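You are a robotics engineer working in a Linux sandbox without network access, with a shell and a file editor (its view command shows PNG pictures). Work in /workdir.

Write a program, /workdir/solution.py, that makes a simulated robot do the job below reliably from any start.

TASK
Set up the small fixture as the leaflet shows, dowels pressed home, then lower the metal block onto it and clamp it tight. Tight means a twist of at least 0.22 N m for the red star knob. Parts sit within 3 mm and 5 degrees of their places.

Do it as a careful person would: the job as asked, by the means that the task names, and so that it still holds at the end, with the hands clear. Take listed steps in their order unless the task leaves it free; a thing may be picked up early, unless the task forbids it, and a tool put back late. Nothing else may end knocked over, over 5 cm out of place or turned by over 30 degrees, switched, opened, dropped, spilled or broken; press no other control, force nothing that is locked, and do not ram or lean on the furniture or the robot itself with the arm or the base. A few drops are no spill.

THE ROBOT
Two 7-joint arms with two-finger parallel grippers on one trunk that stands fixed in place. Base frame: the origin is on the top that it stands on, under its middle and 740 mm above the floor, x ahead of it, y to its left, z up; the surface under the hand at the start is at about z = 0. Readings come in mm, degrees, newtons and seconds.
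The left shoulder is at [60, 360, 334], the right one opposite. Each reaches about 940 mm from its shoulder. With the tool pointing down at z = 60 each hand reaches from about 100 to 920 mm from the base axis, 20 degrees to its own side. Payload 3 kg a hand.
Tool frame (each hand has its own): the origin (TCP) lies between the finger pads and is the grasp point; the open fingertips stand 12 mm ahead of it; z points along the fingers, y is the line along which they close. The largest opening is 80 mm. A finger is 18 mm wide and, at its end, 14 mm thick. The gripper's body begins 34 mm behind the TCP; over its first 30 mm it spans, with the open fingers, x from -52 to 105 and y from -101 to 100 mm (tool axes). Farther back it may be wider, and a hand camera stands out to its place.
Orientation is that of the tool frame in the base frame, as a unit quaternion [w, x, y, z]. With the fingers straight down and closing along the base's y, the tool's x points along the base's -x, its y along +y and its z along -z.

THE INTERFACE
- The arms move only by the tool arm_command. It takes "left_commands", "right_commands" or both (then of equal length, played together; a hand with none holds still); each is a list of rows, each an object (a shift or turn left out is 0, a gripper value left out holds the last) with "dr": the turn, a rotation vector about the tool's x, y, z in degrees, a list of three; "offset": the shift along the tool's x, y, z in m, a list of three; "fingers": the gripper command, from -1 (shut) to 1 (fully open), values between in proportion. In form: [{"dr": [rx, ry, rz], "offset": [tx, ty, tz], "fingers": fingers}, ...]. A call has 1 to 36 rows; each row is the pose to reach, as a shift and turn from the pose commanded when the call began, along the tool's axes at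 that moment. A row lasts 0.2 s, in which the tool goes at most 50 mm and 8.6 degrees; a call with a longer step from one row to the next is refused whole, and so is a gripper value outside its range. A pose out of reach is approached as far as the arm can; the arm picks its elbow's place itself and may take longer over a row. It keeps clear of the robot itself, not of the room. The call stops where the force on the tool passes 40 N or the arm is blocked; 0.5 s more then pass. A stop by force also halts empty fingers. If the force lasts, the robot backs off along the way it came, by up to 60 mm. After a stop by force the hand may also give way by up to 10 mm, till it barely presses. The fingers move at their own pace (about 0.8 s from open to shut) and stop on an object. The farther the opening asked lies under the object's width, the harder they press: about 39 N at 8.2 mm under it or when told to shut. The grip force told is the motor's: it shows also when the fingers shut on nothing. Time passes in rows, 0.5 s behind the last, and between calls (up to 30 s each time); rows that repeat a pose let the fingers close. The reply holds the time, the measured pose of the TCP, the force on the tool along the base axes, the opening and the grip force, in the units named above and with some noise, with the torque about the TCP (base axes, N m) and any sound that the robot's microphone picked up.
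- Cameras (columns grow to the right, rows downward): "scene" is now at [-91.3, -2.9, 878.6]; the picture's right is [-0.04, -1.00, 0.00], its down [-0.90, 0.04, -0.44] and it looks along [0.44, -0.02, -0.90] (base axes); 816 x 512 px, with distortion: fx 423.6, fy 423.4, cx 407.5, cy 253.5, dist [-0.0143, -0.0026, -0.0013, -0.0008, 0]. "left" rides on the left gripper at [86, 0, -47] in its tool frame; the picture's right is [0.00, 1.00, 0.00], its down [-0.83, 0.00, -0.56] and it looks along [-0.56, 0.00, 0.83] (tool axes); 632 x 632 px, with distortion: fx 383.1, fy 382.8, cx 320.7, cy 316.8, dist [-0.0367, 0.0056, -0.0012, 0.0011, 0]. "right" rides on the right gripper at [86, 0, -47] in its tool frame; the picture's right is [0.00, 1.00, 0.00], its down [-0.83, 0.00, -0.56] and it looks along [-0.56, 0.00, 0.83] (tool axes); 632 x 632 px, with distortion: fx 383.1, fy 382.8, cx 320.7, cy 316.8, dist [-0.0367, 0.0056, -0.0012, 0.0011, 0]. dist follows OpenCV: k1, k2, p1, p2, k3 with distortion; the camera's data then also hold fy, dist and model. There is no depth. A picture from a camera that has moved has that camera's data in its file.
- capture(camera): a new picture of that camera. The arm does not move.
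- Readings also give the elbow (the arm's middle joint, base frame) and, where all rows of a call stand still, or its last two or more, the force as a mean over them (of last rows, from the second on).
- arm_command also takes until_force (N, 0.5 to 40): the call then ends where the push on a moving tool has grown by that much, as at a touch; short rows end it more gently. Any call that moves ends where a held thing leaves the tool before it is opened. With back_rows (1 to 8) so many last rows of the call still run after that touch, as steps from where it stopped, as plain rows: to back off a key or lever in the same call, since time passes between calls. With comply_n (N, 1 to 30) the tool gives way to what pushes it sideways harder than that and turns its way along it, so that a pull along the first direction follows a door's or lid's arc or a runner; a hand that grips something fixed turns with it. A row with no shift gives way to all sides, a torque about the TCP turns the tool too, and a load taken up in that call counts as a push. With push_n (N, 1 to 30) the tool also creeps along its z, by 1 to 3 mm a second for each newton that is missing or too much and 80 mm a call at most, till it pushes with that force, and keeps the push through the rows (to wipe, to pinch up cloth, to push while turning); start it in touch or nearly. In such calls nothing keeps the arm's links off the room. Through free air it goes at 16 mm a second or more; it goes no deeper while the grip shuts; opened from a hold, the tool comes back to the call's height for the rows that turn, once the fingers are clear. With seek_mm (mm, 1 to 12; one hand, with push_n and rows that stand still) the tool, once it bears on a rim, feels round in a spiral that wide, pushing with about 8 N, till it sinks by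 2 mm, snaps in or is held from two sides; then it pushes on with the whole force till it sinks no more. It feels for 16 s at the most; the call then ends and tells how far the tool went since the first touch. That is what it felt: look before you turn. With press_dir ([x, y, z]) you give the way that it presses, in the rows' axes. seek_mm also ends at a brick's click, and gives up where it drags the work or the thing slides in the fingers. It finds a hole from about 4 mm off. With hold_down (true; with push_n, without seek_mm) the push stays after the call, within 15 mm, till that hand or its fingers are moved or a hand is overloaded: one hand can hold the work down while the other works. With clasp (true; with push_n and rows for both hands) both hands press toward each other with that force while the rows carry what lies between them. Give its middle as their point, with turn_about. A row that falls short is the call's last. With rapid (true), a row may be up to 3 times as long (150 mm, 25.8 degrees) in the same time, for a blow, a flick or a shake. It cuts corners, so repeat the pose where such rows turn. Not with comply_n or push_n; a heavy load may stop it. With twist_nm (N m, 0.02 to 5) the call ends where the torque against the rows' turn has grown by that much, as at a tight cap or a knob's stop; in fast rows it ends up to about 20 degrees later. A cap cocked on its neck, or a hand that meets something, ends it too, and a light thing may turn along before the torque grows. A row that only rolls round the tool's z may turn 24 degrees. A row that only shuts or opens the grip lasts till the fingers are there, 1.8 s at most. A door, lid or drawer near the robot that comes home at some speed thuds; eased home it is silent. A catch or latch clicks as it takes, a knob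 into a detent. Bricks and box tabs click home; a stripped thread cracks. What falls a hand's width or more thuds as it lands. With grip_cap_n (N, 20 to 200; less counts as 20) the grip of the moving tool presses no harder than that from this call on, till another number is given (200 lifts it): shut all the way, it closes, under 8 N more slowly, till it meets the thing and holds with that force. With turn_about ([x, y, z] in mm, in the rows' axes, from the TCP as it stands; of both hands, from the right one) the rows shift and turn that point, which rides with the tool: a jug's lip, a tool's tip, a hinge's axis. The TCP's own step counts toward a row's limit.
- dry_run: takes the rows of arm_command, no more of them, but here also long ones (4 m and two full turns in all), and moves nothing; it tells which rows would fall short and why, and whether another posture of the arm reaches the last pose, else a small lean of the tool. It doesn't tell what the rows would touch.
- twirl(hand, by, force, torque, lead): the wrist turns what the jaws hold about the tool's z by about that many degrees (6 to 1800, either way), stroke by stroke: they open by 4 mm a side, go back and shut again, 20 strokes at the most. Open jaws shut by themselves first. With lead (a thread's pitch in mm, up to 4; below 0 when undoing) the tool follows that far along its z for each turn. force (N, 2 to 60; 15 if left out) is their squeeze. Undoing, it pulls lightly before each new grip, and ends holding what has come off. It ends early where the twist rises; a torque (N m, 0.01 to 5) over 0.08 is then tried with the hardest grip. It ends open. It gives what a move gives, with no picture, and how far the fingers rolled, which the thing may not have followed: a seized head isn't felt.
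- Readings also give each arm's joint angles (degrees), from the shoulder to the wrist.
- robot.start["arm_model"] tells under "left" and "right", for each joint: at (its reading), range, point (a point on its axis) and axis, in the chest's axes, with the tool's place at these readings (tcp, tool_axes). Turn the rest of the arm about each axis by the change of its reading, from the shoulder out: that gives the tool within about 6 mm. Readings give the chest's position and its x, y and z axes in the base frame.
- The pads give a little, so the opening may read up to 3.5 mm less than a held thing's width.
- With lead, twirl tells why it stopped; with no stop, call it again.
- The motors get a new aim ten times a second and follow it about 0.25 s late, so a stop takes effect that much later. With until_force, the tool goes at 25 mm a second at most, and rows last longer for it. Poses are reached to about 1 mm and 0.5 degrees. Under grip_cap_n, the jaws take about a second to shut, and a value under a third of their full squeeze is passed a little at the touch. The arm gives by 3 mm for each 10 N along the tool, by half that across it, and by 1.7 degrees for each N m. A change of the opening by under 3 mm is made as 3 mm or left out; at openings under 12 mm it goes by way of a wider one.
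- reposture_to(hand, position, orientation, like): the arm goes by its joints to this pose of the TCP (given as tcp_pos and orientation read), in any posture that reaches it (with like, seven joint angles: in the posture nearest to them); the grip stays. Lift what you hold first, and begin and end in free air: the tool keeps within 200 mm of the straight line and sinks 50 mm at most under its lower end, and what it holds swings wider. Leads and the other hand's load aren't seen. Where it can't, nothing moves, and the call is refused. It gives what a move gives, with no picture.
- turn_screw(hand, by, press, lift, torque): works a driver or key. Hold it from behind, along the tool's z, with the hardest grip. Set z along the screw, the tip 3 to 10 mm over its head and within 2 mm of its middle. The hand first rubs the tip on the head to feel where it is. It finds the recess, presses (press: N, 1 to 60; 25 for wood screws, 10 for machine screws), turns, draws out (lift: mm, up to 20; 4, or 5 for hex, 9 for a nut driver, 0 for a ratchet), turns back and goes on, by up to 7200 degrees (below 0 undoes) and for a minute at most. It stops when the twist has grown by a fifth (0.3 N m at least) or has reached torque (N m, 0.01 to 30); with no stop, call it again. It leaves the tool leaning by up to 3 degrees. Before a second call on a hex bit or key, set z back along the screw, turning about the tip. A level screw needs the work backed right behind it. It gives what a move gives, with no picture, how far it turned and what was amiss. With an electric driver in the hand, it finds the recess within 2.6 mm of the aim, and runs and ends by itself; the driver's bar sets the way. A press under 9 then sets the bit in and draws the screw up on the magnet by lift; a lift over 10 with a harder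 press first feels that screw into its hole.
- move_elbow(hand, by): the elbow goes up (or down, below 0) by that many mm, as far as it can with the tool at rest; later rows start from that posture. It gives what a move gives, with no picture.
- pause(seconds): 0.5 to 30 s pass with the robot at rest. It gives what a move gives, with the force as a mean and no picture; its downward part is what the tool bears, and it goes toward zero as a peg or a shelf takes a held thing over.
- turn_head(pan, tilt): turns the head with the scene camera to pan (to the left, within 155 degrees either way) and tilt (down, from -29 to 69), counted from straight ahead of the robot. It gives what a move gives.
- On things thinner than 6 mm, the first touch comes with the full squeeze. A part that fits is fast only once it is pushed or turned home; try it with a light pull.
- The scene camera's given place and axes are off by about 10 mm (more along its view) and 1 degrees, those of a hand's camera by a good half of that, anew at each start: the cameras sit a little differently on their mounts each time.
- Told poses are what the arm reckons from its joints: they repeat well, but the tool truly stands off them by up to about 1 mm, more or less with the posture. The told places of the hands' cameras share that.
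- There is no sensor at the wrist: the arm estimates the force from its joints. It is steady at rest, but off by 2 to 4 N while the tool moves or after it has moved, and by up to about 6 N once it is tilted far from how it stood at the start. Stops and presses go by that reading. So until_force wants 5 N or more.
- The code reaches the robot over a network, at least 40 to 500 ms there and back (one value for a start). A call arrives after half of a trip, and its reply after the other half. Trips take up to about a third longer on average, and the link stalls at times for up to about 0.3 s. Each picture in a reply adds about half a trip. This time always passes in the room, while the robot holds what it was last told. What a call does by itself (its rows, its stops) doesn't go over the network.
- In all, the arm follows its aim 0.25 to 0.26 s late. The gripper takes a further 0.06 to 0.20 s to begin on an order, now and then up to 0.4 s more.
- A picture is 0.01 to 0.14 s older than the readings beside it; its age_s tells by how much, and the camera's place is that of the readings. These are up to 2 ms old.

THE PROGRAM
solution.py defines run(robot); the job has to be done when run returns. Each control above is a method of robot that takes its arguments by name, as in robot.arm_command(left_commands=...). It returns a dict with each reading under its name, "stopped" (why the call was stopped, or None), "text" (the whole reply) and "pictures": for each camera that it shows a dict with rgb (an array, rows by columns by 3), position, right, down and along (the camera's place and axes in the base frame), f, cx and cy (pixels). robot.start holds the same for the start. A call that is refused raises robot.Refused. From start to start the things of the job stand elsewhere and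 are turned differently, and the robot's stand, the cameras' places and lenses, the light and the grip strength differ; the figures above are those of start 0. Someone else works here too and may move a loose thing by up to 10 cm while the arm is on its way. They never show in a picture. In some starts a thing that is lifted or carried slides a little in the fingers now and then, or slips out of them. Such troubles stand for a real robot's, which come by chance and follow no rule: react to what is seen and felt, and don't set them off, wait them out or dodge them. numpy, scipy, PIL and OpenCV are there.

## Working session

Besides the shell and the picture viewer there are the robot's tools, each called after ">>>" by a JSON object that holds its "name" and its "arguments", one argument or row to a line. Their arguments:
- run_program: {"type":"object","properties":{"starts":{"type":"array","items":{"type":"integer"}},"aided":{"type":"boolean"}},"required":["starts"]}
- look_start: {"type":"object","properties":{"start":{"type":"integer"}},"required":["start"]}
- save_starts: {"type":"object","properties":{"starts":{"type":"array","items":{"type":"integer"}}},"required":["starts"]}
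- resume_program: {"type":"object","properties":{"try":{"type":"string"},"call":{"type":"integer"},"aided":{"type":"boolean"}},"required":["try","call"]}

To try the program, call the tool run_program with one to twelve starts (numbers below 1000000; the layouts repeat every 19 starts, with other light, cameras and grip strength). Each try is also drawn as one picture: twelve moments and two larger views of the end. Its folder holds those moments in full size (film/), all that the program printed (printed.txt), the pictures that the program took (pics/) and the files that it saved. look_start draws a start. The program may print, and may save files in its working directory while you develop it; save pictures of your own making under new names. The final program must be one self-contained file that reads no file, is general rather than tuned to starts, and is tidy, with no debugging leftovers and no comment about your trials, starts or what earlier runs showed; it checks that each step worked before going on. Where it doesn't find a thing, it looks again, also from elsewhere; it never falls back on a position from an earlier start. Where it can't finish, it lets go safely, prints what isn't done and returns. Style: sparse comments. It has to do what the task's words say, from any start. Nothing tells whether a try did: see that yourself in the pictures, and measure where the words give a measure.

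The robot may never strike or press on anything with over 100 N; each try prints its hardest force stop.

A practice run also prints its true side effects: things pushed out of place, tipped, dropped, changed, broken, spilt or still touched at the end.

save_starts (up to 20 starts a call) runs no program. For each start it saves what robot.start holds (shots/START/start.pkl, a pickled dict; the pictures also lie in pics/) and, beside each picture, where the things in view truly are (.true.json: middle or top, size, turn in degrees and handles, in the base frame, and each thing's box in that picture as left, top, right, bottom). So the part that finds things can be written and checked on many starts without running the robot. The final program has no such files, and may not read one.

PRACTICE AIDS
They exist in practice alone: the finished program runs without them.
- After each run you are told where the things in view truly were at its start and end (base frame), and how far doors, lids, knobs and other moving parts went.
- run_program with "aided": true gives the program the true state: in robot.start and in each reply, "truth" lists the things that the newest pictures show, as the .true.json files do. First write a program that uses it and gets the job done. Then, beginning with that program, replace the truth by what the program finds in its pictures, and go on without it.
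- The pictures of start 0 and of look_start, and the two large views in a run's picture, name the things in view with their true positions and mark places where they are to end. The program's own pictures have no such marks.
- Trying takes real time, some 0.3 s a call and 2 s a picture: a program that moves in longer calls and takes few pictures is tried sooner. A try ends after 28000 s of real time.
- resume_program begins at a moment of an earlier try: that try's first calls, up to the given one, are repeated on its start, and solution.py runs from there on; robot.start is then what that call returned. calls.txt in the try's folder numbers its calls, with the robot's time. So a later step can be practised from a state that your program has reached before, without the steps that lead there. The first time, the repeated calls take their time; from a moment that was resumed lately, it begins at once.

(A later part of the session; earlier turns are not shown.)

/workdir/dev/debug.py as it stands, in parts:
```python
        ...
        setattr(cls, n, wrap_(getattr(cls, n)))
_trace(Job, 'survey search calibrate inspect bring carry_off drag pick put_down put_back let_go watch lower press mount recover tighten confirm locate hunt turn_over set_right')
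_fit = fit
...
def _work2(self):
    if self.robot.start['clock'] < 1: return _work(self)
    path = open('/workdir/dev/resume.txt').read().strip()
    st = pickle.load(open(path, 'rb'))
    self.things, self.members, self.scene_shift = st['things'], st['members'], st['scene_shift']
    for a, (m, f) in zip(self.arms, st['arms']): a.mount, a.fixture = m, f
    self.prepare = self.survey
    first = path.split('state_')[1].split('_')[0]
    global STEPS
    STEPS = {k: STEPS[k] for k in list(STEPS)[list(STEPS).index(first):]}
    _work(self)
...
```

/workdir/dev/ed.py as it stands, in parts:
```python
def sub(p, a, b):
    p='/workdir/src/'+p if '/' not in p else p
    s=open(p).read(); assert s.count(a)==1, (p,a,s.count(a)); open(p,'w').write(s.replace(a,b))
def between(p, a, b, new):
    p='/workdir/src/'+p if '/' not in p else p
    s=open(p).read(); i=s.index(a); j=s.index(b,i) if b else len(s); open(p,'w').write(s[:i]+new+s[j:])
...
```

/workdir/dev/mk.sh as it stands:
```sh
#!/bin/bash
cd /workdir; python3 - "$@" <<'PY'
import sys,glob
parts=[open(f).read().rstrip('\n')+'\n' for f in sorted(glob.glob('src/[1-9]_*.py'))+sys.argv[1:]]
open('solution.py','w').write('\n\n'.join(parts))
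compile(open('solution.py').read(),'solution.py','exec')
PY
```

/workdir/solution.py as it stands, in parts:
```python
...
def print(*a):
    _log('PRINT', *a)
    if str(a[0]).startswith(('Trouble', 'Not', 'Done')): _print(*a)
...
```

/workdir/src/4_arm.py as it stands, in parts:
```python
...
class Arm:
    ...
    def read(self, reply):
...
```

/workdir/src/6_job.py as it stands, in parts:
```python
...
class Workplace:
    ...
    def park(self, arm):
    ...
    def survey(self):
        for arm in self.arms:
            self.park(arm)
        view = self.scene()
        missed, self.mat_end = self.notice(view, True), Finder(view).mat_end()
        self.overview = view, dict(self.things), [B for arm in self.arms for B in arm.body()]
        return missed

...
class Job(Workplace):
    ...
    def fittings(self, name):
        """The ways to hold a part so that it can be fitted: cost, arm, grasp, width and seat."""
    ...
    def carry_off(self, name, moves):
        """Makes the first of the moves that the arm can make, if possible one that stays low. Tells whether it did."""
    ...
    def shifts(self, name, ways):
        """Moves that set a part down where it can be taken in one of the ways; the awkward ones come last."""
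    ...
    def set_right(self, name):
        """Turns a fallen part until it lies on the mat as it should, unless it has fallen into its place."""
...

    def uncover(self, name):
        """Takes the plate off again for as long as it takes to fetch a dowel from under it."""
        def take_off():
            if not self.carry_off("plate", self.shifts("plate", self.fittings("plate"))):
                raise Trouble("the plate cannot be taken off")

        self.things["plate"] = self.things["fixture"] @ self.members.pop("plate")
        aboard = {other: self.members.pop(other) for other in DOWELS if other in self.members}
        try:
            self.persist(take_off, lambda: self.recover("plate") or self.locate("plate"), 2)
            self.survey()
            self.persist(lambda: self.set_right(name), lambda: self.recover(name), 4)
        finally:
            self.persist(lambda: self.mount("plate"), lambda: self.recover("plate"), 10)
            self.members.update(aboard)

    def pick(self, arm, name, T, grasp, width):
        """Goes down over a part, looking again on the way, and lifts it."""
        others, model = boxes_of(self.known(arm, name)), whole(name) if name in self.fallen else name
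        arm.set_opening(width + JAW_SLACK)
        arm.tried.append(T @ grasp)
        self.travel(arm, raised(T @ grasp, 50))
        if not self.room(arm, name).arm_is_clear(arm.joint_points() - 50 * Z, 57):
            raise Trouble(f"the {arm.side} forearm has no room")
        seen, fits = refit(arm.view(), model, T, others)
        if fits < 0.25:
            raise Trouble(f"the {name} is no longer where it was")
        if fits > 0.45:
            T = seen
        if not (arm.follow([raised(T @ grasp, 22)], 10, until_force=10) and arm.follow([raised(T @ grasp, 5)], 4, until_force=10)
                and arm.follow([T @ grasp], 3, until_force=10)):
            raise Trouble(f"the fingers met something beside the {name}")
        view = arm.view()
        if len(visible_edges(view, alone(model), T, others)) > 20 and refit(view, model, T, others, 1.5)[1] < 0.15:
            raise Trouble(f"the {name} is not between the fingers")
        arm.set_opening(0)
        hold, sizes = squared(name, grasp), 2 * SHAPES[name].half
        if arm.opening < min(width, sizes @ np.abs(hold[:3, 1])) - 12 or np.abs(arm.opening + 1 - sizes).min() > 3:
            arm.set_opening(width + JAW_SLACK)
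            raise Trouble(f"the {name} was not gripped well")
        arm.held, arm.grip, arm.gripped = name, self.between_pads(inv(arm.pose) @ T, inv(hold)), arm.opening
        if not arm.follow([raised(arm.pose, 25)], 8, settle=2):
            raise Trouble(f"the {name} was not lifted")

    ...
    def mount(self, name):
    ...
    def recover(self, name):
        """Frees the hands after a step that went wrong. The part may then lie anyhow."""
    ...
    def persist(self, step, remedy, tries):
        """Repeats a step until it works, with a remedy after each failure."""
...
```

```bash
cd /workdir && cat src/2_camera.py src/3_search.py
```

```text
# ---------------------------------------------------------------- pictures

class View:
    """A picture with its camera, whose told pose is corrected by `mount`."""

    def __init__(self, picture, mount=np.eye(4), cover=()):
        u, _, vt = np.linalg.svd(np.array([picture["right"], picture["down"], picture["along"]]).T)
        self.told = pose(picture["position"])
        self.told[:3, :3] = u @ vt
        self.pose = self.told @ mount
        self.focal = np.array([picture["f"], picture.get("fy", picture["f"])])
        self.centre = np.array([picture["cx"], picture["cy"]])
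        self.lens = np.array(picture.get("dist", np.zeros(5)), float)
        self.image = cv2.GaussianBlur(picture["rgb"].astype(np.float32), (0, 0), 0.7)
        self.cover = list(cover)

    @property
    def eye(self):
        return self.pose[:3, 3]

    def project(self, points, camera=None):
        camera = self.pose if camera is None else camera
        c = (np.asarray(points, float) - camera[:3, 3]) @ camera[:3, :3]
        depth = np.maximum(c[..., 2], 1)
        x, y = np.clip(c[..., 0] / depth, -1.6, 1.6), np.clip(c[..., 1] / depth, -1.6, 1.6)
        k1, k2, p1, p2, k3 = self.lens
        r = x * x + y * y
        g = 1 + r * (k1 + r * (k2 + r * k3))
        bent = np.stack([x * g + 2 * p1 * x * y + p2 * (r + 2 * x * x), y * g + p1 * (r + 2 * y * y) + 2 * p2 * x * y], -1)
        return bent * self.focal + self.centre

    def contains(self, uv, border=5):
        height, width = self.image.shape[:2]
        return (uv >= border).all(-1) & (uv[..., 0] < width - border) & (uv[..., 1] < height - border)

    def sample(self, uv, image=None):
        uv = uv.astype(np.float32)
        return cv2.remap(self.image if image is None else image, uv[..., 0], uv[..., 1], cv2.INTER_LINEAR,
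                         borderMode=cv2.BORDER_REPLICATE)

    def colours(self, points):
        return self.sample(self.project(points)[None])[0]

    def find_edges(self, points, directions, reach):
        """The best edge within `reach` pixels across each sample: its place, normal and strength."""
        uv = self.project(points)
        along = self.project(points + 0.1 * directions) - uv
        along /= norm(along, axis=1)[:, None] + 1e-12
        normal = np.c_[-along[:, 1], along[:, 0]]
        steps = np.arange(-reach - 1.5, reach + 1.6, 0.5)
        centres = uv[:, None] + normal[:, None] * steps[:, None]
        profile = np.mean([self.sample(centres + k * along[:, None]) for k in range(-2, 3)], 0)
        slope = norm(profile[:, 2:] - profile[:, :-2], axis=2)
        steps, inner = steps[1:-1], slope[:, 1:-1]
        score = inner * ((inner >= slope[:, :-2]) & (inner > slope[:, 2:])) * np.exp(-0.5 * (steps[1:-1] / reach) ** 2)
        rows, best = np.arange(len(uv)), score.argmax(1) + 1
        before, peak, after = (slope[rows, best + k] for k in (-1, 0, 1))
        offset = steps[best] + np.clip(0.25 * (before - after) / np.minimum(before - 2 * peak + after, -1e-6), -0.3, 0.3)
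        return uv + normal * offset[:, None], normal, peak * (score.max(1) > 0)


def own_edges(view, shape, T):
    """Samples of the marks and the outline that a shape shows to the view."""
    eye = apply(inv(T), view.eye)
    sight = eye - shape.marks[:, :3]
    parts = [shape.marks[(sight * shape.marks[:, 6:]).sum(1) > 0.2 * norm(sight, axis=1), :6]]
    if shape.hull is None:
        parts[0] = parts[0][~hidden(eye, parts[0][:, :3] + (0, 0, 3), shape.boxes[1:], 1.5)]
    elif ((apply(T, shape.hull) - view.eye) @ view.pose[:3, 2]).min() > 10:
        uv = view.project(apply(T, shape.hull))
        ring = cv2.convexHull(uv.astype(np.float32), returnPoints=False)[:, 0]
        for a, b in zip(ring, np.roll(ring, -1)) if len(ring) > 2 else ():
            n = min(40, int(norm(uv[a] - uv[b]) / 4) + 1)
            parts.append(line(shape.hull[a], shape.hull[b], n, 0.5 / n))
    return np.vstack(parts)


def visible_edges(view, members, T, boxes):
    """Edge samples that the view can see of a group: its members' names with their poses in it."""
    found = []
    for name, place in members.items():
        edges = own_edges(view, SHAPES[name], T @ place)
        edges = np.c_[apply(place, edges[:, :3]), edges[:, 3:] @ place[:3, :3].T]
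        points = apply(T, edges[:, :3])
        others = boxes_of({other: T @ P for other, P in members.items() if other != name})
        found.append(edges[view.contains(view.project(points)) & ~hidden(view.eye, points, [*view.cover, *boxes, *others], 1.5)])
    return np.vstack(found)


def solve(misfit, x, spread, scale, rounds=3):
    """Robust least squares for pixel misfits, with x held near zero by its spread."""
    hold = np.diag((0.5 * max(1, scale) / np.asarray(spread, float)) ** 2)
    for _ in range(rounds):
        r = misfit(x)
        J = np.stack([(misfit(x + 0.01 * e) - r) / 0.01 for e in np.eye(len(x))], 1)
        weighted = J.T * (0.2 / (1 + (r / scale) ** 2))
        x = x - np.linalg.solve(weighted @ J + hold, weighted @ r + hold @ x)
    return x


def match(view, members, T, boxes, reach):
    """Pairs a group's samples with edges. Gives the samples' count and a misfit function of pose and camera."""
    edges = visible_edges(view, members, T, boxes)
    if len(edges) < 8:
        return 0, lambda T, camera=None: np.zeros(0)
    found, normal, strength = view.find_edges(apply(T, edges[:, :3]), edges[:, 3:] @ T[:3, :3].T, reach)
    good = strength > 2.5
    points, found, normal = edges[good, :3], found[good], normal[good]
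    return len(edges), lambda T, camera=None: ((view.project(apply(T, points), camera) - found) * normal).sum(1)


def fit(views, members, T, spread, boxes=(), reaches=(8, 5, 3, 2, 1.5), about=None):
    """Moves a pose, by `spread` in the frame `about`, onto the pictures' edges. Gives it and the share that fits."""
    about = pose(T[:3, 3]) if about is None else about
    rest, x = inv(about) @ T, np.zeros(6)

    def misfit(x):
        return np.concatenate([pair(about @ twist(x) @ rest) for pair in pairs])

    for reach in reaches:
        counts, pairs = zip(*(match(view, members, about @ twist(x) @ rest, boxes, reach) for view in views))
        if not sum(counts):
            return T, 0.0
        x = solve(misfit, x, spread, max(0.5, reach / 3))
    return about @ twist(x) @ rest, float((np.abs(misfit(x)) < 1).sum() / sum(counts))


def calibrate(views, fixture, boxes):
    """The fixture's pose and the camera's true mount from views that were each fitted to the fixture alone."""
    spread = [30, 30, 0.3, 0.15, 0.15, 10, 10, 10, 20, 1.5, 1.5, 1.5]
    pairs = [match(view, alone("fixture"), own, boxes, 2)[1] for view, own in views]
    x = np.zeros(12)
    for scale in (10, 3, 1, 0.5):
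        def misfit(x):
            return np.concatenate([pair(fixture @ twist(x), view.told @ twist(x[6:]))
                                   for pair, (view, _) in zip(pairs, views)])
        x = solve(misfit, x, spread, scale)
    return fixture @ twist(x), twist(x[6:]), float(np.median(np.abs(misfit(x))))


# ---------------------------------------------------------------- finding things

WORK_AREA = (-20, 720, -660, 620)
# The face that a thing turns upward: its middle's x, its height, its size in x and y, and the search's cell.
FACES = {"fixture": (31.5, 10, 153, 196, 4), "leaflet": (14, 8, 28, 420, 4), "block": (0, 58, 53, 101, 3),
         "holder": (0, 15, 46, 111, 3), "plate": (0, 18, 56, 158, 3), "strap": (0, 12, 98, 24, 2.5),
         "knob": (0, 20, 34, 34, 2), "thick": (0, 9, 26, 15, 2), "thin": (0, 7, 26, 11, 2)}

RIVALS = {"block": "holder", "holder": "block"}


def around(T, radius):
    return T[0, 3] - radius, T[0, 3] + radius, T[1, 3] - radius, T[1, 3] + radius


def refit(view, name, T, boxes=(), slack=4):
    """Fits a thing that lies on the table and is known to about `slack` mm."""
    reach = np.clip(slack * view.focal[0] / norm(T[:3, 3] - view.eye), 2, 14)
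    spread = [2 * slack, 2 * slack, 0.2, 0.05, 0.05, 0.01 if name == "knob" else 8 if name in DOWELS else 3]
    return fit([view], alone(name), T, spread, boxes, np.geomspace(reach, 1.5, 5))


def refit_along(view, name, T, boxes):
    """Fits a thing whose long sides are surer than its ends."""
    best = T, fits = refit(view, name, T, boxes)
    if fits < 0.75 and name in ("plate", "block", "strap"):
        long = np.eye(3)[SHAPES[name].half.argmax()]
        best = max((refit(view, name, T @ pose(long * by), boxes) for by in (-27, -18, -9, 9, 18, 27)), key=lambda pair: pair[1])
    return best if best[1] > fits + 0.15 else (T, fits)


class Finder:
    """Looks for things that lie on the mat in one view."""

    def __init__(self, view):
        self.view, self.boxes = view, []
        red, green, blue = np.moveaxis(np.log(view.image + 6), 2, 0)
        self.green, self.greenness = green, green - (red + blue) / 2
        # Colours are measured against the mat's, which takes out the camera's cast.
        mat = self.greenness > np.percentile(self.greenness, 97) - 0.13
        redder, less_blue, greener = (cue - np.median(cue[mat]) for cue in (red - green, green - blue, self.greenness))
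        self.red = ramp(redder, 0.57, 0.87)
        self.yellow = ramp(less_blue, 0.3, 0.5) * ramp(redder, 0.2, 0.3)
        self.foreign = np.maximum(ramp(-greener, 0.05, 0.15), np.maximum(self.red, self.yellow))
        self.free = np.ones_like(self.foreign)
        self.explain(view.cover)

    def explain(self, boxes):
        """Takes what is known out of the search."""
        self.boxes += boxes
        for B, half in boxes:
            points = apply(B, corners(half + 1.5))
            if ((points - self.view.eye) @ self.view.pose[:3, 2]).min() > 5:
                cv2.fillConvexPoly(self.free, cv2.convexHull(self.view.project(points).round().astype(np.int32)), 0)

    def read(self, cue, T, points):
        return self.view.sample(self.view.project(apply(T, np.array(points, ndmin=3))), cue)

    def mat_end(self):
        """How far ahead the mat reaches."""
        x, y = np.mgrid[450:830:3, -600:601:10]
        covered = self.read(self.foreign, np.eye(4), np.dstack([x, y, 0 * x])).mean(1)
        return x[(covered > 0.88).argmax(), 0]

    def candidates(self, name, area):
        """Places where the thing's upper face stands out from the mat, best first, with their scores."""
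        middle, height, length, width, cell = FACES[name]
        radius = np.hypot(length, width) / 2
        n = int(radius / cell) + 5
        x, y = np.mgrid[area[0] - n * cell:area[1] + n * cell:cell, area[2] - n * cell:area[3] + n * cell:cell]
        uv, uv_floor = (self.view.project(np.dstack([x, y, np.full(x.shape, z)])) for z in (height, 0))
        free = self.view.sample(uv, self.free) * self.view.contains(uv, 1)
        cue = self.view.sample(uv, np.maximum(self.red, self.yellow) if name == "knob" else self.foreign)
        inner = (cue - 0.5) * free
        outer = (cue * self.view.sample(uv_floor, self.foreign) - 0.5) * free
        u, v = np.mgrid[-n:n + 1, -n:n + 1] * cell
        best, yaws = np.zeros(x.shape), np.zeros(x.shape)
        step = min(15, np.degrees(2.5 * cell / radius))
        for yaw in {"leaflet": np.arange(-40, 40, step), "knob": [0]}.get(name, np.arange(0, 180, step)):
            c, s = np.cos(np.radians(yaw)), np.sin(np.radians(yaw))
            along, across = u * c + v * s, v * c - u * s
            out = np.maximum(np.abs(along) - length / 2, np.abs(across) - width / 2)
            face = ramp(out, cell / 2, -cell / 2) * (out > -12)
            rim = ramp(out, 0.5, 0.5 + cell) * (out < 4 * cell) * (along < length / 2 if name == "leaflet" else 1)
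            score = (cv2.filter2D(inner, -1, face / face.sum(), borderType=cv2.BORDER_CONSTANT)
                     - cv2.filter2D(outer, -1, rim / rim.sum(), borderType=cv2.BORDER_CONSTANT))
            yaws[score > best] = yaw
            best = np.maximum(best, score)
        x, y, best, yaws = (a[n:-n, n:-n] for a in (x, y, best, yaws))
        found = []
        while len(found) < 3 and best.max() > 0.58:
            k = np.unravel_index(best.argmax(), best.shape)
            found.append((best[k], x[k], y[k], yaws[k]))
            best[np.hypot(x - x[k], y - y[k]) < radius + 3] = 0
        return [(score, lying(name, x, y, yaw + turn) @ pose((-middle, 0, 0)))
                for score, x, y, yaw in found for turn in ((0, 180) if name in ("fixture", "plate", "strap") else (0,))]

    def graded(self, name, area):
        """Fitted poses for a thing, best first, with grades from 0 to 2."""
        found = []
        for score, T in self.candidates(name, area):
            if name != "fixture" or self.read(self.yellow, T, np.linspace((-34, -30, 10), (-34, 30, 10), 12)).mean() > 0.15:
                T, fits = refit_along(self.view, name, T, self.boxes)
                found.append((T, score + fits))
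        return sorted(found, key=lambda pair: -pair[1])

    def find(self, name, area=WORK_AREA):
        """The pose of a thing, or None. Either dowel passes for the other."""
        for T, grade in self.graded(name, area):
            rivals = self.graded(RIVALS[name], around(T, 45)) if name in RIVALS else []
            if grade > max([1.1] + [other for _, other in rivals]):
                return T
        return None

    def dowel_name(self, T):
        """Tells the dowels apart, from close by, by the band that does not mirror the mat."""
        along, across = np.mgrid[-7:7.1, -13:13.1:0.5]
        profile = self.read(self.greenness, raised(T, 1), np.dstack([0 * along, across, along])).mean(0)
        band = np.maximum(np.median(np.r_[profile[:5], profile[-5:]]) - profile, 0)
        return "thick" if band.sum() / 2 > 12.2 * np.sort(band)[-5:].mean() else "thin"

    def facing_front(self, T):
        """The block's pose, turned so that the face with the small holes looks along -x."""
        side = np.sign(apply(inv(T), self.view.eye)[0])
        disc = circle(0, 0, 0, 1)[:, [2, 0, 1]]
        inside, outside = (np.median(self.read(self.green, T, [disc * r + (28 * side, y, z) for z, y, _ in FRONT_HOLES]), 1)
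                           for r in (1.5, 6.5))
        has_holes = np.median(outside - inside) > 0.25
        return T if has_holes == (side < 0) else T @ pose(yaw=180)

    def on_lobe(self, T):
        """The knob's pose, turned so that a lobe points along x."""
        ring = circle(0, 0, 9, 17, 60)[:, :3]
        wave = self.read(self.red, T, ring)[0] @ np.exp(5j * np.arctan2(ring[:, 1], ring[:, 0]))
        return T @ pose(yaw=np.degrees(np.angle(wave)) / 5)


def changes(before, after, known, boxes):
    """Where two pictures from one place differ, outside the known boxes: points on the table or boxes, with their sizes."""
    change = np.log(after.image + 10) - np.log(before.image + 10)
    change = cv2.GaussianBlur(norm(change - np.median(change, (0, 1)), axis=2), (0, 0), 0.8)
    finder = Finder(after)
    finder.explain([(B, half + 8) for B, half in known])
    mask = (change * finder.free > max(0.17, 7 * np.median(change))).astype(np.uint8)
    _, _, stats, middles = cv2.connectedComponentsWithStats(cv2.morphologyEx(mask, cv2.MORPH_CLOSE, np.ones((5, 5))))
    for area, middle in zip(stats[1:, cv2.CC_STAT_AREA], middles[1:]):
        ray = after.pose[:3, :3] @ np.r_[(middle - after.centre) / after.focal, 1]
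        points = after.eye + ray * (np.arange(10, 160, 4)[:, None] - after.eye[2]) / ray[2]
        point = points[hidden(after.eye, points, boxes, 0).argmin()]
        if area > 5 and WORK_AREA[0] < point[0] < WORK_AREA[1] and WORK_AREA[2] < point[1] < WORK_AREA[3]:
            yield point, np.sqrt(area) * norm(point - after.eye) / after.focal[0]


def attitudes(name, leaning):
    """Turns of a part that differ in outline: flat on one of its sides, or leaning."""
    if name in ROUND:
        tilts = (20, 45, 70) if leaning else (0, 90)
        tilts, spins = (tilts, [0]) if name in DOWELS else ([*tilts, *(180 - t for t in tilts if t < 90)], (0, 24, 48))
        return [pose(yaw=yaw, pitch=tilt) @ pose(yaw=spin) for tilt in tilts for yaw in range(0, 360 if tilt % 180 else 1, 15)
                for spin in spins]
    long = FACE_FRAMES["+z"] if name == "strap" else pose(yaw=90)
    leans = itertools.product(range(0, 91, 10), range(0, 180, 20)) if leaning else ((0, 0), (0, 90), (90, 0))
    return [pose(yaw=yaw, pitch=pitch, roll=roll) @ long for pitch, roll in leans
            for yaw in np.arange(0, 360 if pitch % 90 else 180, 8 / max(0.7, np.cos(np.radians(pitch))))]


class Hunt:
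    """Looks for a fallen part in any attitude, in several views of one place."""

    CELL, CELLS = 4, (100, 100, 60)

    def __init__(self, views, name, centre, things):
        self.views, self.name, self.boxes, self.shape = views, name, boxes_of(things), SHAPES[whole(name)]
        self.origin = np.r_[centre[:2] - self.CELL * self.CELLS[0] / 2, 0]
        self.fields = [self.edge_field(view) for view in views]
        grid = self.origin + self.CELL * np.indices(self.CELLS).reshape(3, -1).T
        self.columns = grid[(grid[:, 2] == 0) & (norm(grid[:, :2] - centre[:2], axis=1) < 18 + 0.5 * self.shape.half.max())]
        self.possible = np.ones(len(grid), bool)
        for view in views:
            finder, uv = Finder(view), view.project(grid)
            cue = cv2.dilate(np.maximum(finder.red, finder.yellow) if name == "knob" else finder.foreign, np.ones((9, 9)))
            empty = self.possible & view.contains(uv) & (view.sample(uv.reshape(self.CELLS[0], -1, 2), cue).ravel() < 0.4)
            self.possible[empty] = hidden(view.eye, grid[empty], [*self.boxes, *view.cover], 3)
        self.possible = self.possible.reshape(self.CELLS)
        self.floors = [self.floor(self.boxes), self.floor(boxes_of({"fixture": things["fixture"]})[:1]), np.zeros(self.CELLS[:2])]

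    def cells(self, points):
        return tuple(np.moveaxis(np.clip(np.round((points - self.origin) / self.CELL), 0, np.array(self.CELLS) - 1).astype(int), -1, 0))

    def floor(self, boxes):
        """The height of what stands in each cell."""
        points, heights = skin(boxes, self.CELL - 1), np.zeros(self.CELLS[:2])
        np.maximum.at(heights, self.cells(points)[:2], points[:, 2])
        return heights

    @staticmethod
    def edge_field(view):
        """The edges' doubled directions, spread over some pixels."""
        gradient = cv2.Sobel(view.image, -1, 1, 0) / 8 + 1j * cv2.Sobel(view.image, -1, 0, 1) / 8
        field = (gradient ** 2).sum(2) / ((np.abs(gradient) ** 2).sum(2) + 20)
        return cv2.GaussianBlur(np.dstack([field.real, field.imag]).astype(np.float32), (0, 0), 2.5)

    def places(self, R):
        """Where the part could rest, turned so, without showing against the bare mat."""
        hull = apply(R, self.shape.hull)
        core = hull[::len(hull) // 20] * (1 - 3 / norm(hull, axis=1).max())
        body = apply(R, skin(solid(self.shape.half - 3), 9)) if len(hull) == 24 else core
        under = self.cells(self.columns[:, None] + body)[:2]
        heights = [(floor[under] - body[:, 2]).max(1) + body[:, 2].min() - hull[:, 2].min() for floor in self.floors]
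        found = np.unique(np.vstack([self.columns + Z * z[:, None] for z in heights]), axis=0)
        return found[self.possible[self.cells(found[:, None] + core)].mean(1) > (0.85 if self.name == "knob" else 0.5)]

    def best_place(self, R):
        places = self.places(R)
        if not len(places):
            return 0, R
        scores, middle = np.zeros(len(places)), shifted(R, np.median(places, 0))
        for view, field in zip(self.views, self.fields):
            edges = own_edges(view, self.shape, middle)
            edges = edges[::len(edges) // 40 + 1]
            if not len(edges):
                continue
            along = view.project(apply(middle, edges[:, :3] + edges[:, 3:])) - view.project(apply(middle, edges[:, :3]))
            angle = 2 * np.arctan2(along[:, 0], -along[:, 1])
            uv = view.project(places[:, None] + apply(R, edges[:, :3]))
            scores += ((view.sample(uv, field) * np.c_[np.cos(angle), np.sin(angle)]).sum(2) * view.contains(uv)).mean(1)
        return scores.max(), shifted(R, places[scores.argmax()])

    def fitted(self, T, level=False, reaches=(9, 6, 4, 2.5, 1.5)):
        """A pose moved onto the edges, the share of them that fit, and by how many those outnumber the others."""
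        members, free = alone(whole(self.name)), 0.03 if level else 8
        T, share = fit(self.views, members, T, [8, 8, free, free, free, 8], self.boxes, reaches)
        T = raised(T, max(0, -apply(T, self.shape.hull)[:, 2].min()))
        seen = sum(len(visible_edges(view, members, T, self.boxes)) for view in self.views)
        unseen = sum(len(own_edges(view, self.shape, T)) for view in self.views) - seen
        return T, (share * seen + 0.3 * unseen) / max(1, seen + unseen), (share - 0.35) * seen

    def is_propped(self, T):
        return distance(apply(T, self.shape.points), self.boxes) < 4

    def can_rest(self, T):
        """Only the knob leans without a support."""
        return self.name == "knob" or np.abs(T[2, :3]).max() > 0.99 or self.name in DOWELS and abs(T[2, 2]) < 0.15 or self.is_propped(T)

    def laid_flat(self, T):
        side = np.abs(T[2, :3]).argmax()
        turn = np.degrees(np.cross(T[:3, side] * np.sign(T[2, side]), Z))
        return twist((*T[:2, 3], self.shape.half[side], *turn)) @ shifted(T, -T[:3, 3])

    def best(self, seeds, leaning):
        ranked = sorted((self.best_place(R) for R in attitudes(self.name, leaning)), key=lambda pair: -pair[0])
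        found = [self.fitted(T) for T in seeds]
        found += [self.fitted(T, self.name in DOWELS and not leaning) for score, T in ranked[:30] if score > 0]
        best = max((one for one in found if self.can_rest(one[0])), key=lambda one: one[1], default=(None, 0))
        if best[1] and self.name not in ROUND:
            level = not self.is_propped(best[0])
            T = self.fitted(self.laid_flat(best[0]), True)[0] if level else best[0]
            turns = itertools.product((0, 180), range(0, 360, 90 if self.name == "block" else 180))
            best = max((self.fitted(T @ pose(yaw=yaw, pitch=pitch), level, (3, 2, 1.5)) for yaw, pitch in turns), key=lambda one: one[2])
        return best[:2]

    def find(self, seeds):
        """The part's likeliest pose, and the share of its edges that fit."""
        flat = self.best(seeds, False)
        leaning = self.best([], True) if flat[1] < 0.72 else flat
        return leaning if leaning[1] > flat[1] + 0.07 else flat
```

```bash
cd /workdir && ls runs/038_start70/*.st; W=150 dev/sum.sh runs/038_start70 | tail -40; cat dev/sum.sh dev/lg.sh dev/ed.py
```

```text
runs/038_start70/state_plate_48.st
runs/038_start70/state_thick_143.st
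runs/038_start70/state_thick_177.st
runs/038_start70/state_thick_219.st
runs/038_start70/state_thick_263.st
runs/038_start70/state_thick_309.st
runs/038_start70/state_thin_84.st
173: > pick left thick <[375.8 -54. 8. ] y28.2>
188: #174 t372 arm_co l [477.3 228.4 168.3] f [-1.2 -0.7 -0.4] o 0.0 q [-15 -2 35 149 -19 34 -77] heard: thud | stopped in row 23 (left hand): the hel
189: Trouble: the left arm was stopped on its way: stopped in row 23 (left hand): the held thing left the tool; the commanded pose is now the measured
190: > recover thick
194: > mount thick
201: > hunt thick [485.6 219.4 8. ] list
210: best False <[482.8 219.1 8. ] y-5.1> [-100. -0. -0.] q 0.58
211: best True <[482.5 219.5 8.8] y-6.2> [-99.8 5.2 -2.3] q 0.66
224: > pick right thick <[483.6 218.9 8. ] y174.9>
236: #216 t456 arm_co r [473.9 219.6 41.2] f [-2.7 0.4 2.3] o 0.0 q [ 28 57 37 89 -71 51 106] stopped in row 5 (right hand): the held thing left the t
237: Trouble: the thick was not lifted
238: > recover thick
242: > mount thick
250: > hunt thick [492.6 256.9 8. ] list
258: best False <[480.9 257.1 8. ] y-1.4> [-100. 0. -0.] q 0.83
271: > pick right thick <[481.7 256.1 8. ] y-179.6>
287: #260 t543 arm_co r [259.5 -92.3 202. ] f [ 2.9 -0.2 1.8] o 0.0 q [ 12 -14 16 162 68 71 31] heard: thud | stopped in row 22 (right hand): the held
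288: Trouble: the right arm was stopped on its way: stopped in row 22 (right hand): the held thing left the tool; the commanded pose is now the measur
289: > recover thick
293: > mount thick
305: > hunt thick [236.9 -12.9 10. ] list
316: best False <[238.3 -20.4 18.1] y-42.4> [-100. 0. -0.] q 0.65
317: best True <[238.6 -20.5 17.6] y-43.8> [-99.4 -8.3 7.2] q 0.56
320: > carry_off thick takewhile
322: > carry_off thick _tee
324: > drag thick
327: Trouble: the thick lies where no hand can get at it
328: > recover thick
331: > mount thick
340: > hunt thick [ 220.4 -135.6 70. ] list
349: best False <[ 219. -131.7 76.2] y161.7> [-100. 0. 0.] q 0.29
350: best True <[ 199.6 -121.7 20.4] y-178.7> [-94.1 -0.8 33.9] q 0.41
352: > hunt thick [220.3 399.2 10. ] list
366: best False None False q 0.00
367: best True None False q 0.00
370: > carry_off thick takewhile
372: > carry_off thick _tee
374: > drag thick
375: Trouble: the thick lies where no hand can get at it
376: Not done: pressing the thick dowel home, lowering the block, laying the strap on, tightening the knob
#!/bin/bash
# summary of a run's log
for d in "$@"; do echo "== $d"; grep -nE "PRINT|> (mount|carry_off|hunt|drag|search|recover|pick)|heard|stopped|REFUSED|darkness" $d/log.txt | grep -v "'until_force': 7} stopped" | sed -E 's/ +/ /g; s/PRINT //' | cut -c1-${W:-170}; done
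#!/bin/bash
# lg.sh run from to : compact log
sed -n "${2:-1},${3:-\$}p" /workdir/runs/$1/log.txt | sed -E 's/(row [0-9]+), [0-9, ]*, ([0-9]+) \(/\1-\2 (/; s/; short by.*//; s/hand would fall short//; s/ +/ /g; s/; the commanded pose is now the measured one//; s/, .press_dir.: [^]]*\]//; s/arm_co //' | grep -vE "> survey" | uniq -c | sed -E 's/^ +1 //; s/^ +//' | cut -c1-${W:-150}
def sub(p, a, b):
    p='/workdir/src/'+p if '/' not in p else p
    s=open(p).read(); assert s.count(a)==1, (p,a,s.count(a)); open(p,'w').write(s.replace(a,b))
def between(p, a, b, new):
    p='/workdir/src/'+p if '/' not in p else p
    s=open(p).read(); i=s.index(a); j=s.index(b,i) if b else len(s); open(p,'w').write(s[:i]+new+s[j:])
G,C,S,A,P,J='1_geometry.py 2_camera.py 3_search.py 4_arm.py 5_plan.py 6_job.py'.split()
```

```bash
cd /workdir && PYTHONPATH=dev python3 - <<'E'
from ed import *
between(J,'    def uncover(self, name):','    def pick(self, arm','''    def uncover(self, name):
        """Takes the plate off again for as long as it takes to fetch a dowel from under it."""
        self.things["plate"] = self.things["fixture"] @ self.members.pop("plate")
        with contextlib.suppress(Trouble):
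            for arm in self.arms:
                self.park(arm)
            if self.carry_off("plate", self.shifts("plate", self.fittings("plate"))):
                self.survey()
                self.persist(lambda: self.set_right(name), lambda: self.recover(name), 4)
        self.recover("plate")
        self.persist(lambda: self.mount("plate"), lambda: self.recover("plate"), 10)

''')
sub('/workdir/dev/debug.py',"locate hunt turn_over set_right')","locate hunt uncover tow set_right')")
sub('/workdir/dev/debug.py',"path = open('/workdir/dev/resume.txt').read().strip()","path, *fallen = open('/workdir/dev/resume.txt').read().split(); self.fallen = set(fallen)")
E
dev/mk.sh dev/debug.py; echo "/workdir/runs/038_start70/state_thick_309.st thick" > dev/resume.txt; tail -5 runs/038_start70/calls.txt; sed -n 305,312p runs/038_start70/calls.txt | cut -c1-200
```

```text
364 1393.7 s dry_run
365 1409.3 s dry_run
366 1422.6 s dry_run
367 1444.5 s dry_run
368 1458.1 s dry_run
305 955.3 s dry_run
306 985.4 s dry_run
307 1005.1 s dry_run
308 1033.0 s pause
309 1034.1 s pause
310 1034.2 s capture
311 1035.8 s dry_run
312 1036.0 s dry_run
```

>>> {"name": "resume_program", "arguments": {
  "try": "038_start70",
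  "call": 309,
  "aided": true
}}

```text
start 70: the program ran to its end; ended at 2642 s after 698 calls; force stops 0; side effects: none; picture: runs/039_start70/film.png
truly, at the start (base frame, mm): pallet plate middle [160.0, 114.0, 9.0], turned 64.0 degrees; metal block middle [452.0, -390.0, 29.0], turned -89.0 degrees; clamp strap middle [289.0, -302.0, 6.0], turned 9.0 degrees; thin dowel middle [359.0, 199.0, 6.0], turned 75.0 degrees; thick dowel middle [374.0, -55.0, 8.0], turned 22.0 degrees; leaflet middle [524.0, -100.0, 133.0], turned -90.0 degrees; dowel holder middle [315.0, 120.0, 8.0], turned -90.0 degrees
truly, at the end (base frame, mm): pallet plate middle [225.0, -100.0, 59.0], turned -90.0 degrees; metal block middle [225.0, -100.0, 97.0], turned -90.0 degrees; clamp strap middle [280.0, -100.0, 132.0], turned -90.0 degrees; red star knob middle [287.0, -100.0, 150.0], turned 11.0 degrees
Trouble: the right arm was stopped on its way: stopped in row 5 (right hand): the held thing left the tool; the commanded pose is now the measured one
Trouble: the right arm was stopped on its way: stopped in row 10 (right hand): the held thing left the tool; the commanded pose is now the measured one
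Done: the block is clamped.
```

```bash
cd /workdir && W=170 dev/sum.sh runs/039_start70 | head -90
```

```text
== runs/039_start70
4: > mount thick
10: > hunt thick [238.3 -20.4 18.1] list
24: best False <[238.4 -20.6 18.5] y-43.6> [-99.9 -4.1 1. ] q 0.59
25: best True <[238.4 -20.5 18.7] y-43.2> [-99.7 7.6 2.5] q 0.59
28: > carry_off thick takewhile
30: > carry_off thick generator
32: > carry_off thick _tee
34: > drag thick
39: > carry_off plate generator
40: > pick right plate <[ 224.2 -100.5 59.2] y0.5>
56: #45 t1174 arm_co r [382.4 280.1 16.7] f [-1.5 -0.5 -1.4] o 55.9 q [ 39 62 38 86 -83 56 -64] {'until_force': 8} stopped in row 16 (right hand): TOUCH
71: > hunt thick [238.4 -20.6 18.5] list
85: best False <[238.1 -20.7 18.1] y-42.5> [-100. 0. 0.] q 0.72
86: best True <[238.4 -20.8 17.7] y136.3> [-100. -2.4 1.1] q 0.69
89: > carry_off thick takewhile
91: > carry_off thick generator
94: > pick left thick <[238.1 -20.7 18.1] y-42.5>
112: watch 0.43
124: > hunt thick [200.8 120.4 7.6] list
133: best False <[201.5 120.9 8.5] y175.6> [-99.9 0.8 -5.4] q 0.69
134: best True <[208.1 121. 14.7] y149.8> [-12.8 -1.8 99.2] q 0.52
137: > recover plate
141: > mount plate
150: > hunt plate [400.5 280.3 9.2] list
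159: best False <[400.9 280.4 9. ] y90.3> [ -0. 0. 100.] q 0.93
171: > pick left plate <[402. 279.5 9. ] y90.3>
189: watch 0.86
197: short -0.2
204: check plate [-0.1 0.2 0.5] 0.1 0.98
218: > pick left thick <[201.4 120.1 8. ] y-2.4>
238: watch 0.96
245: #201 t1533 arm_co l [ 226.8 -141.4 86.8] f [ 0. -1.2 0. ] o 14.6 q [ 42 65 45 75 -30 113 -162] {'until_force': 8} stopped in row 9 (left hand): TOUCH
246: short 1.7
253: check thick [-0.4 0.8 0.5] 0.0 0.98
269: #221 t1565 arm_co l [ 225.8 -134.9 95. ] f [ 3.5 2.1 20.8] o 0.0 q [ 39 23 30 132 -24 29 -31] heard: snap
274: > mount block
286: > carry_off block generator
287: > pick right block <[ 450.8 -389.5 29. ] y1.8>
303: #255 t1652 arm_co r [ 401.1 -399.6 46.5] f [-2.3 2.4 -4.5] o 56.0 q [-14 11 3 158 -67 17 -38] {'until_force': 8} stopped in row 16 (right hand): TOUCH
318: > pick right block <[ 400.1 -399.6 29. ] y-177.6>
338: watch 0.86
345: #287 t1713 arm_co r [224.7 -82.2 114.8] f [-6.1 2.2 -3.1] o 56.0 q [ 24 12 42 144 -24 68 -5] {'until_force': 13} stopped in row 14 (right hand): TOUCH
346: short 0.7
353: check block [ 1. -0.2 -0.1] 1.2 0.85
354: > mount strap
367: > pick left strap <[ 288.2 -302.4 5.9] y99.9>
386: watch 0.84
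393: #321 t1783 arm_co l [ 279.4 -100.4 142. ] f [ 0.7 -0.8 -1.8] o 23.6 q [ 5 23 58 134 -32 39 -93] {'until_force': 10} stopped in row 27 (left hand): TOUCH
394: short 0.3
401: check strap [0.6 0. 0.1] 0.4 0.93
402: > mount knob
416: > carry_off knob generator
423: > pick right knob <[ 181.5 -390.3 11.5] y-27.5>
437: #356 t1852 arm_co r [ 266.2 -407.2 43.1] f [ 0.4 0.9 -1.7] o 0.0 q [-20 17 -1 154 12 58 2] stopped in row 5 (right hand): the held thing left the tool; the commanded
438: Trouble: the right arm was stopped on its way: stopped in row 5 (right hand): the held thing left the tool; the commanded pose is now the measured one
439: > recover knob
443: > mount knob
453: > hunt knob [ 282.9 -414.5 11.5] list
461: best False <[ 282.6 -414.8 11.8] y-23.7> [ 2.1 0.1 -100. ] q 0.67
462: best True <[ 282.6 -414.8 11.9] y-168.8> [ -2.6 -0.6 -100. ] q 0.70
465: > carry_off knob takewhile
466: > pick right knob <[ 282.6 -414.8 11.8] y-23.7>
485: watch 0.78
500: > hunt knob [ 400.1 -440.1 17.5] list
510: best False <[ 400.9 -432.8 19.4] y-60.1> [-99.9 1.2 3.6] q 0.81
513: > carry_off knob takewhile
514: > pick right knob <[ 400.9 -432.8 19.4] y-60.1>
529: #438 t2001 arm_co r [ 439.2 -439.5 46.2] f [1.2 0.8 2.2] o 13.9 q [ -74 33 49 141 -10 43 -135] stopped in row 10 (right hand): the held thing left the tool; the comm
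530: Trouble: the right arm was stopped on its way: stopped in row 10 (right hand): the held thing left the tool; the commanded pose is now the measured one
531: > recover knob
535: > mount knob
545: > hunt knob [ 400.9 -432.8 19.4] list
555: best False <[ 423.7 -427.1 18.2] y19.5> [-82.7 56.1 2.2] q 0.71
556: best True <[ 423.7 -427.1 18.2] y19.7> [-82. 57.2 3.3] q 0.71
559: > carry_off knob takewhile
561: > carry_off knob ()
563: > carry_off knob _tee
567: > pick right knob <[ 423.7 -427.1 18.2] y19.5>
583: watch 0.54
584: #482 t2090 arm_co r [ 321.5 -400.1 23.8] f [-1.1 0.5 3.5] o 37.2 q [ 78 34 -58 165 100 28 -46] {'until_force': 8} stopped in row 14 (right hand): TOUCH
601: > hunt knob [ 324.2 -404.1 11.5] list
611: best False <[ 318.7 -398.7 18.8] y-30.3> [-83.1 55.5 -2. ] q 0.69
612: best True <[ 318.9 -398.8 18.9] y-30.4> [-83.3 55.3 -1. ] q 0.70
615: > carry_off knob takewhile
616: > pick right knob <[ 318.7 -398.7 18.8] y-30.3>
634: watch 0.54
635: #527 t2179 arm_co r [ 320.2 -399.3 19.3] f [0.4 1.6 2.8] o 37.4 q [ 61 58 -64 144 61 84 -32] {'until_force': 8} stopped in row 15 (right hand): TOUCH
649: > hunt knob [ 319.7 -399.7 13.5] list
659: best False <[ 325.5 -402.4 11.9] y-28.9> [ 1.6 2.5 100. ] q 0.86
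```

View /workdir/runs/039_start70/film.png

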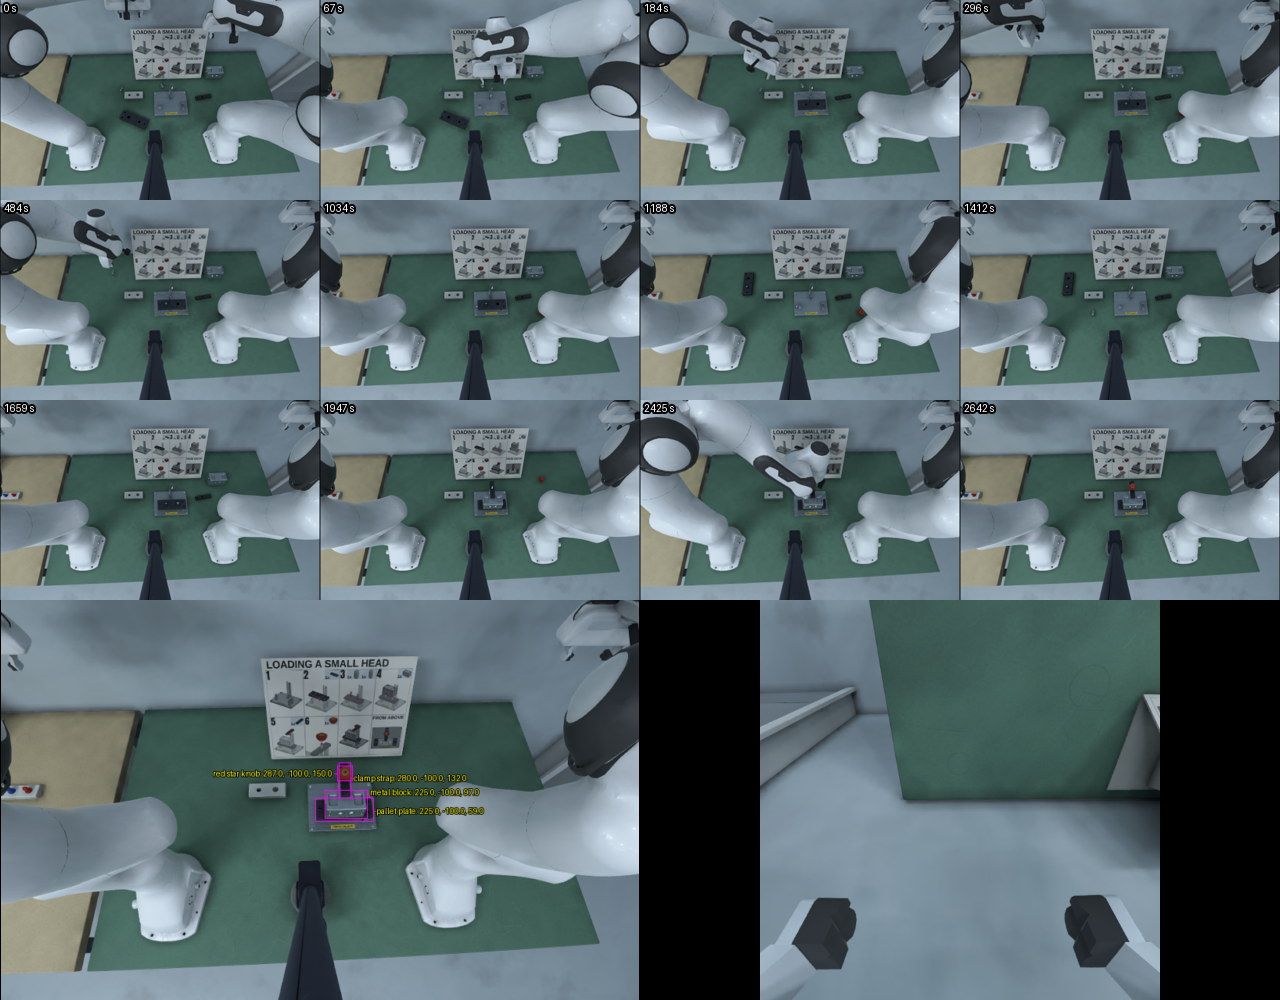

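```bash
cd /workdir && cp -r src dev/src_039 && dev/mk.sh && awk 'length>120' solution.py | wc -l && awk 'length>120 {print FILENAME":"FNR": "length}' src/*.py | tr '\n' ' '; python3 -m pyflakes solution.py 2>&1 | head; python3 -m pycodestyle --version; python3 -m black --version; python3 - <<'E'
import ast,re,collections
s=open('/workdir/solution.py').read()
t=ast.parse(s)
names=[n.name for n in ast.walk(t) if isinstance(n,(ast.FunctionDef,ast.ClassDef))]
for n in t.body:
    if isinstance(n,ast.Assign):
        for x in ast.walk(n.targets[0]):
            if isinstance(x,ast.Name): names.append(x.id)
for n in names:
    c=len(re.findall(r'\b'+n+r'\b',s))
    if c<2: print('unused',n)
attrs=set(re.findall(r'self\.(\w+)',s))
for a in attrs:
    c=len(re.findall(r'\.'+a+r'\b',s))
    if c<2: print('attr once',a)
E
```

```text
62
src/1_geometry.py:131: 129 src/1_geometry.py:205: 124 src/1_geometry.py:220: 132 src/1_geometry.py:229: 123 src/2_camera.py:29: 123 src/2_camera.py:58: 121 src/2_camera.py:86: 129 src/3_search.py:28: 129 src/3_search.py:102: 124 src/3_search.py:126: 124 src/3_search.py:139: 124 src/3_search.py:159: 126 src/3_search.py:177: 124 src/3_search.py:181: 122 src/3_search.py:182: 122 src/3_search.py:185: 130 src/3_search.py:188: 136 src/3_search.py:226: 121 src/3_search.py:243: 136 src/3_search.py:259: 137 src/4_arm.py:74: 127 src/4_arm.py:78: 133 src/4_arm.py:184: 131 src/4_arm.py:197: 138 src/4_arm.py:202: 137 src/5_plan.py:30: 123 src/5_plan.py:57: 123 src/5_plan.py:69: 122 src/5_plan.py:87: 121 src/5_plan.py:104: 121 src/5_plan.py:111: 133 src/5_plan.py:173: 123 src/5_plan.py:193: 132 src/5_plan.py:201: 122 src/5_plan.py:211: 136 src/6_job.py:3: 131 src/6_job.py:35: 122 src/6_job.py:85: 122 src/6_job.py:90: 124 src/6_job.py:148: 127 src/6_job.py:150: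 130 src/6_job.py:219: 124 src/6_job.py:240: 131 src/6_job.py:247: 126 src/6_job.py:257: 125 src/6_job.py:258: 124 src/6_job.py:295: 130 src/6_job.py:314: 121 src/6_job.py:318: 129 src/6_job.py:373: 128 src/6_job.py:391: 128 src/6_job.py:392: 121 src/6_job.py:405: 124 src/6_job.py:418: 134 src/6_job.py:422: 135 src/6_job.py:436: 129 src/6_job.py:450: 131 src/6_job.py:456: 121 src/6_job.py:496: 129 src/6_job.py:532: 124 src/6_job.py:597: 130 src/6_job.py:660: 128 
python3.13: No module named pyflakes
unused colours
attr once places
attr once likely_spots
attr once lower
attr once watch
attr once text
attr once edge_field
attr once stand_down
attr once locate
attr once hunt
attr once candidates
attr once press
attr once tighten
attr once calibrate
attr once between_pads
attr once can_rest
attr once is_seated
attr once scene
attr once turns
attr once inspect
attr once tows
attr once further_turns
attr once bring
attr once prepare
attr once tow
attr once turn_on
attr once laid_flat
attr once uncover
attr once refresh
attr once best_place
python3.13: No module named pycodestyle
python3.13: No module named black
```

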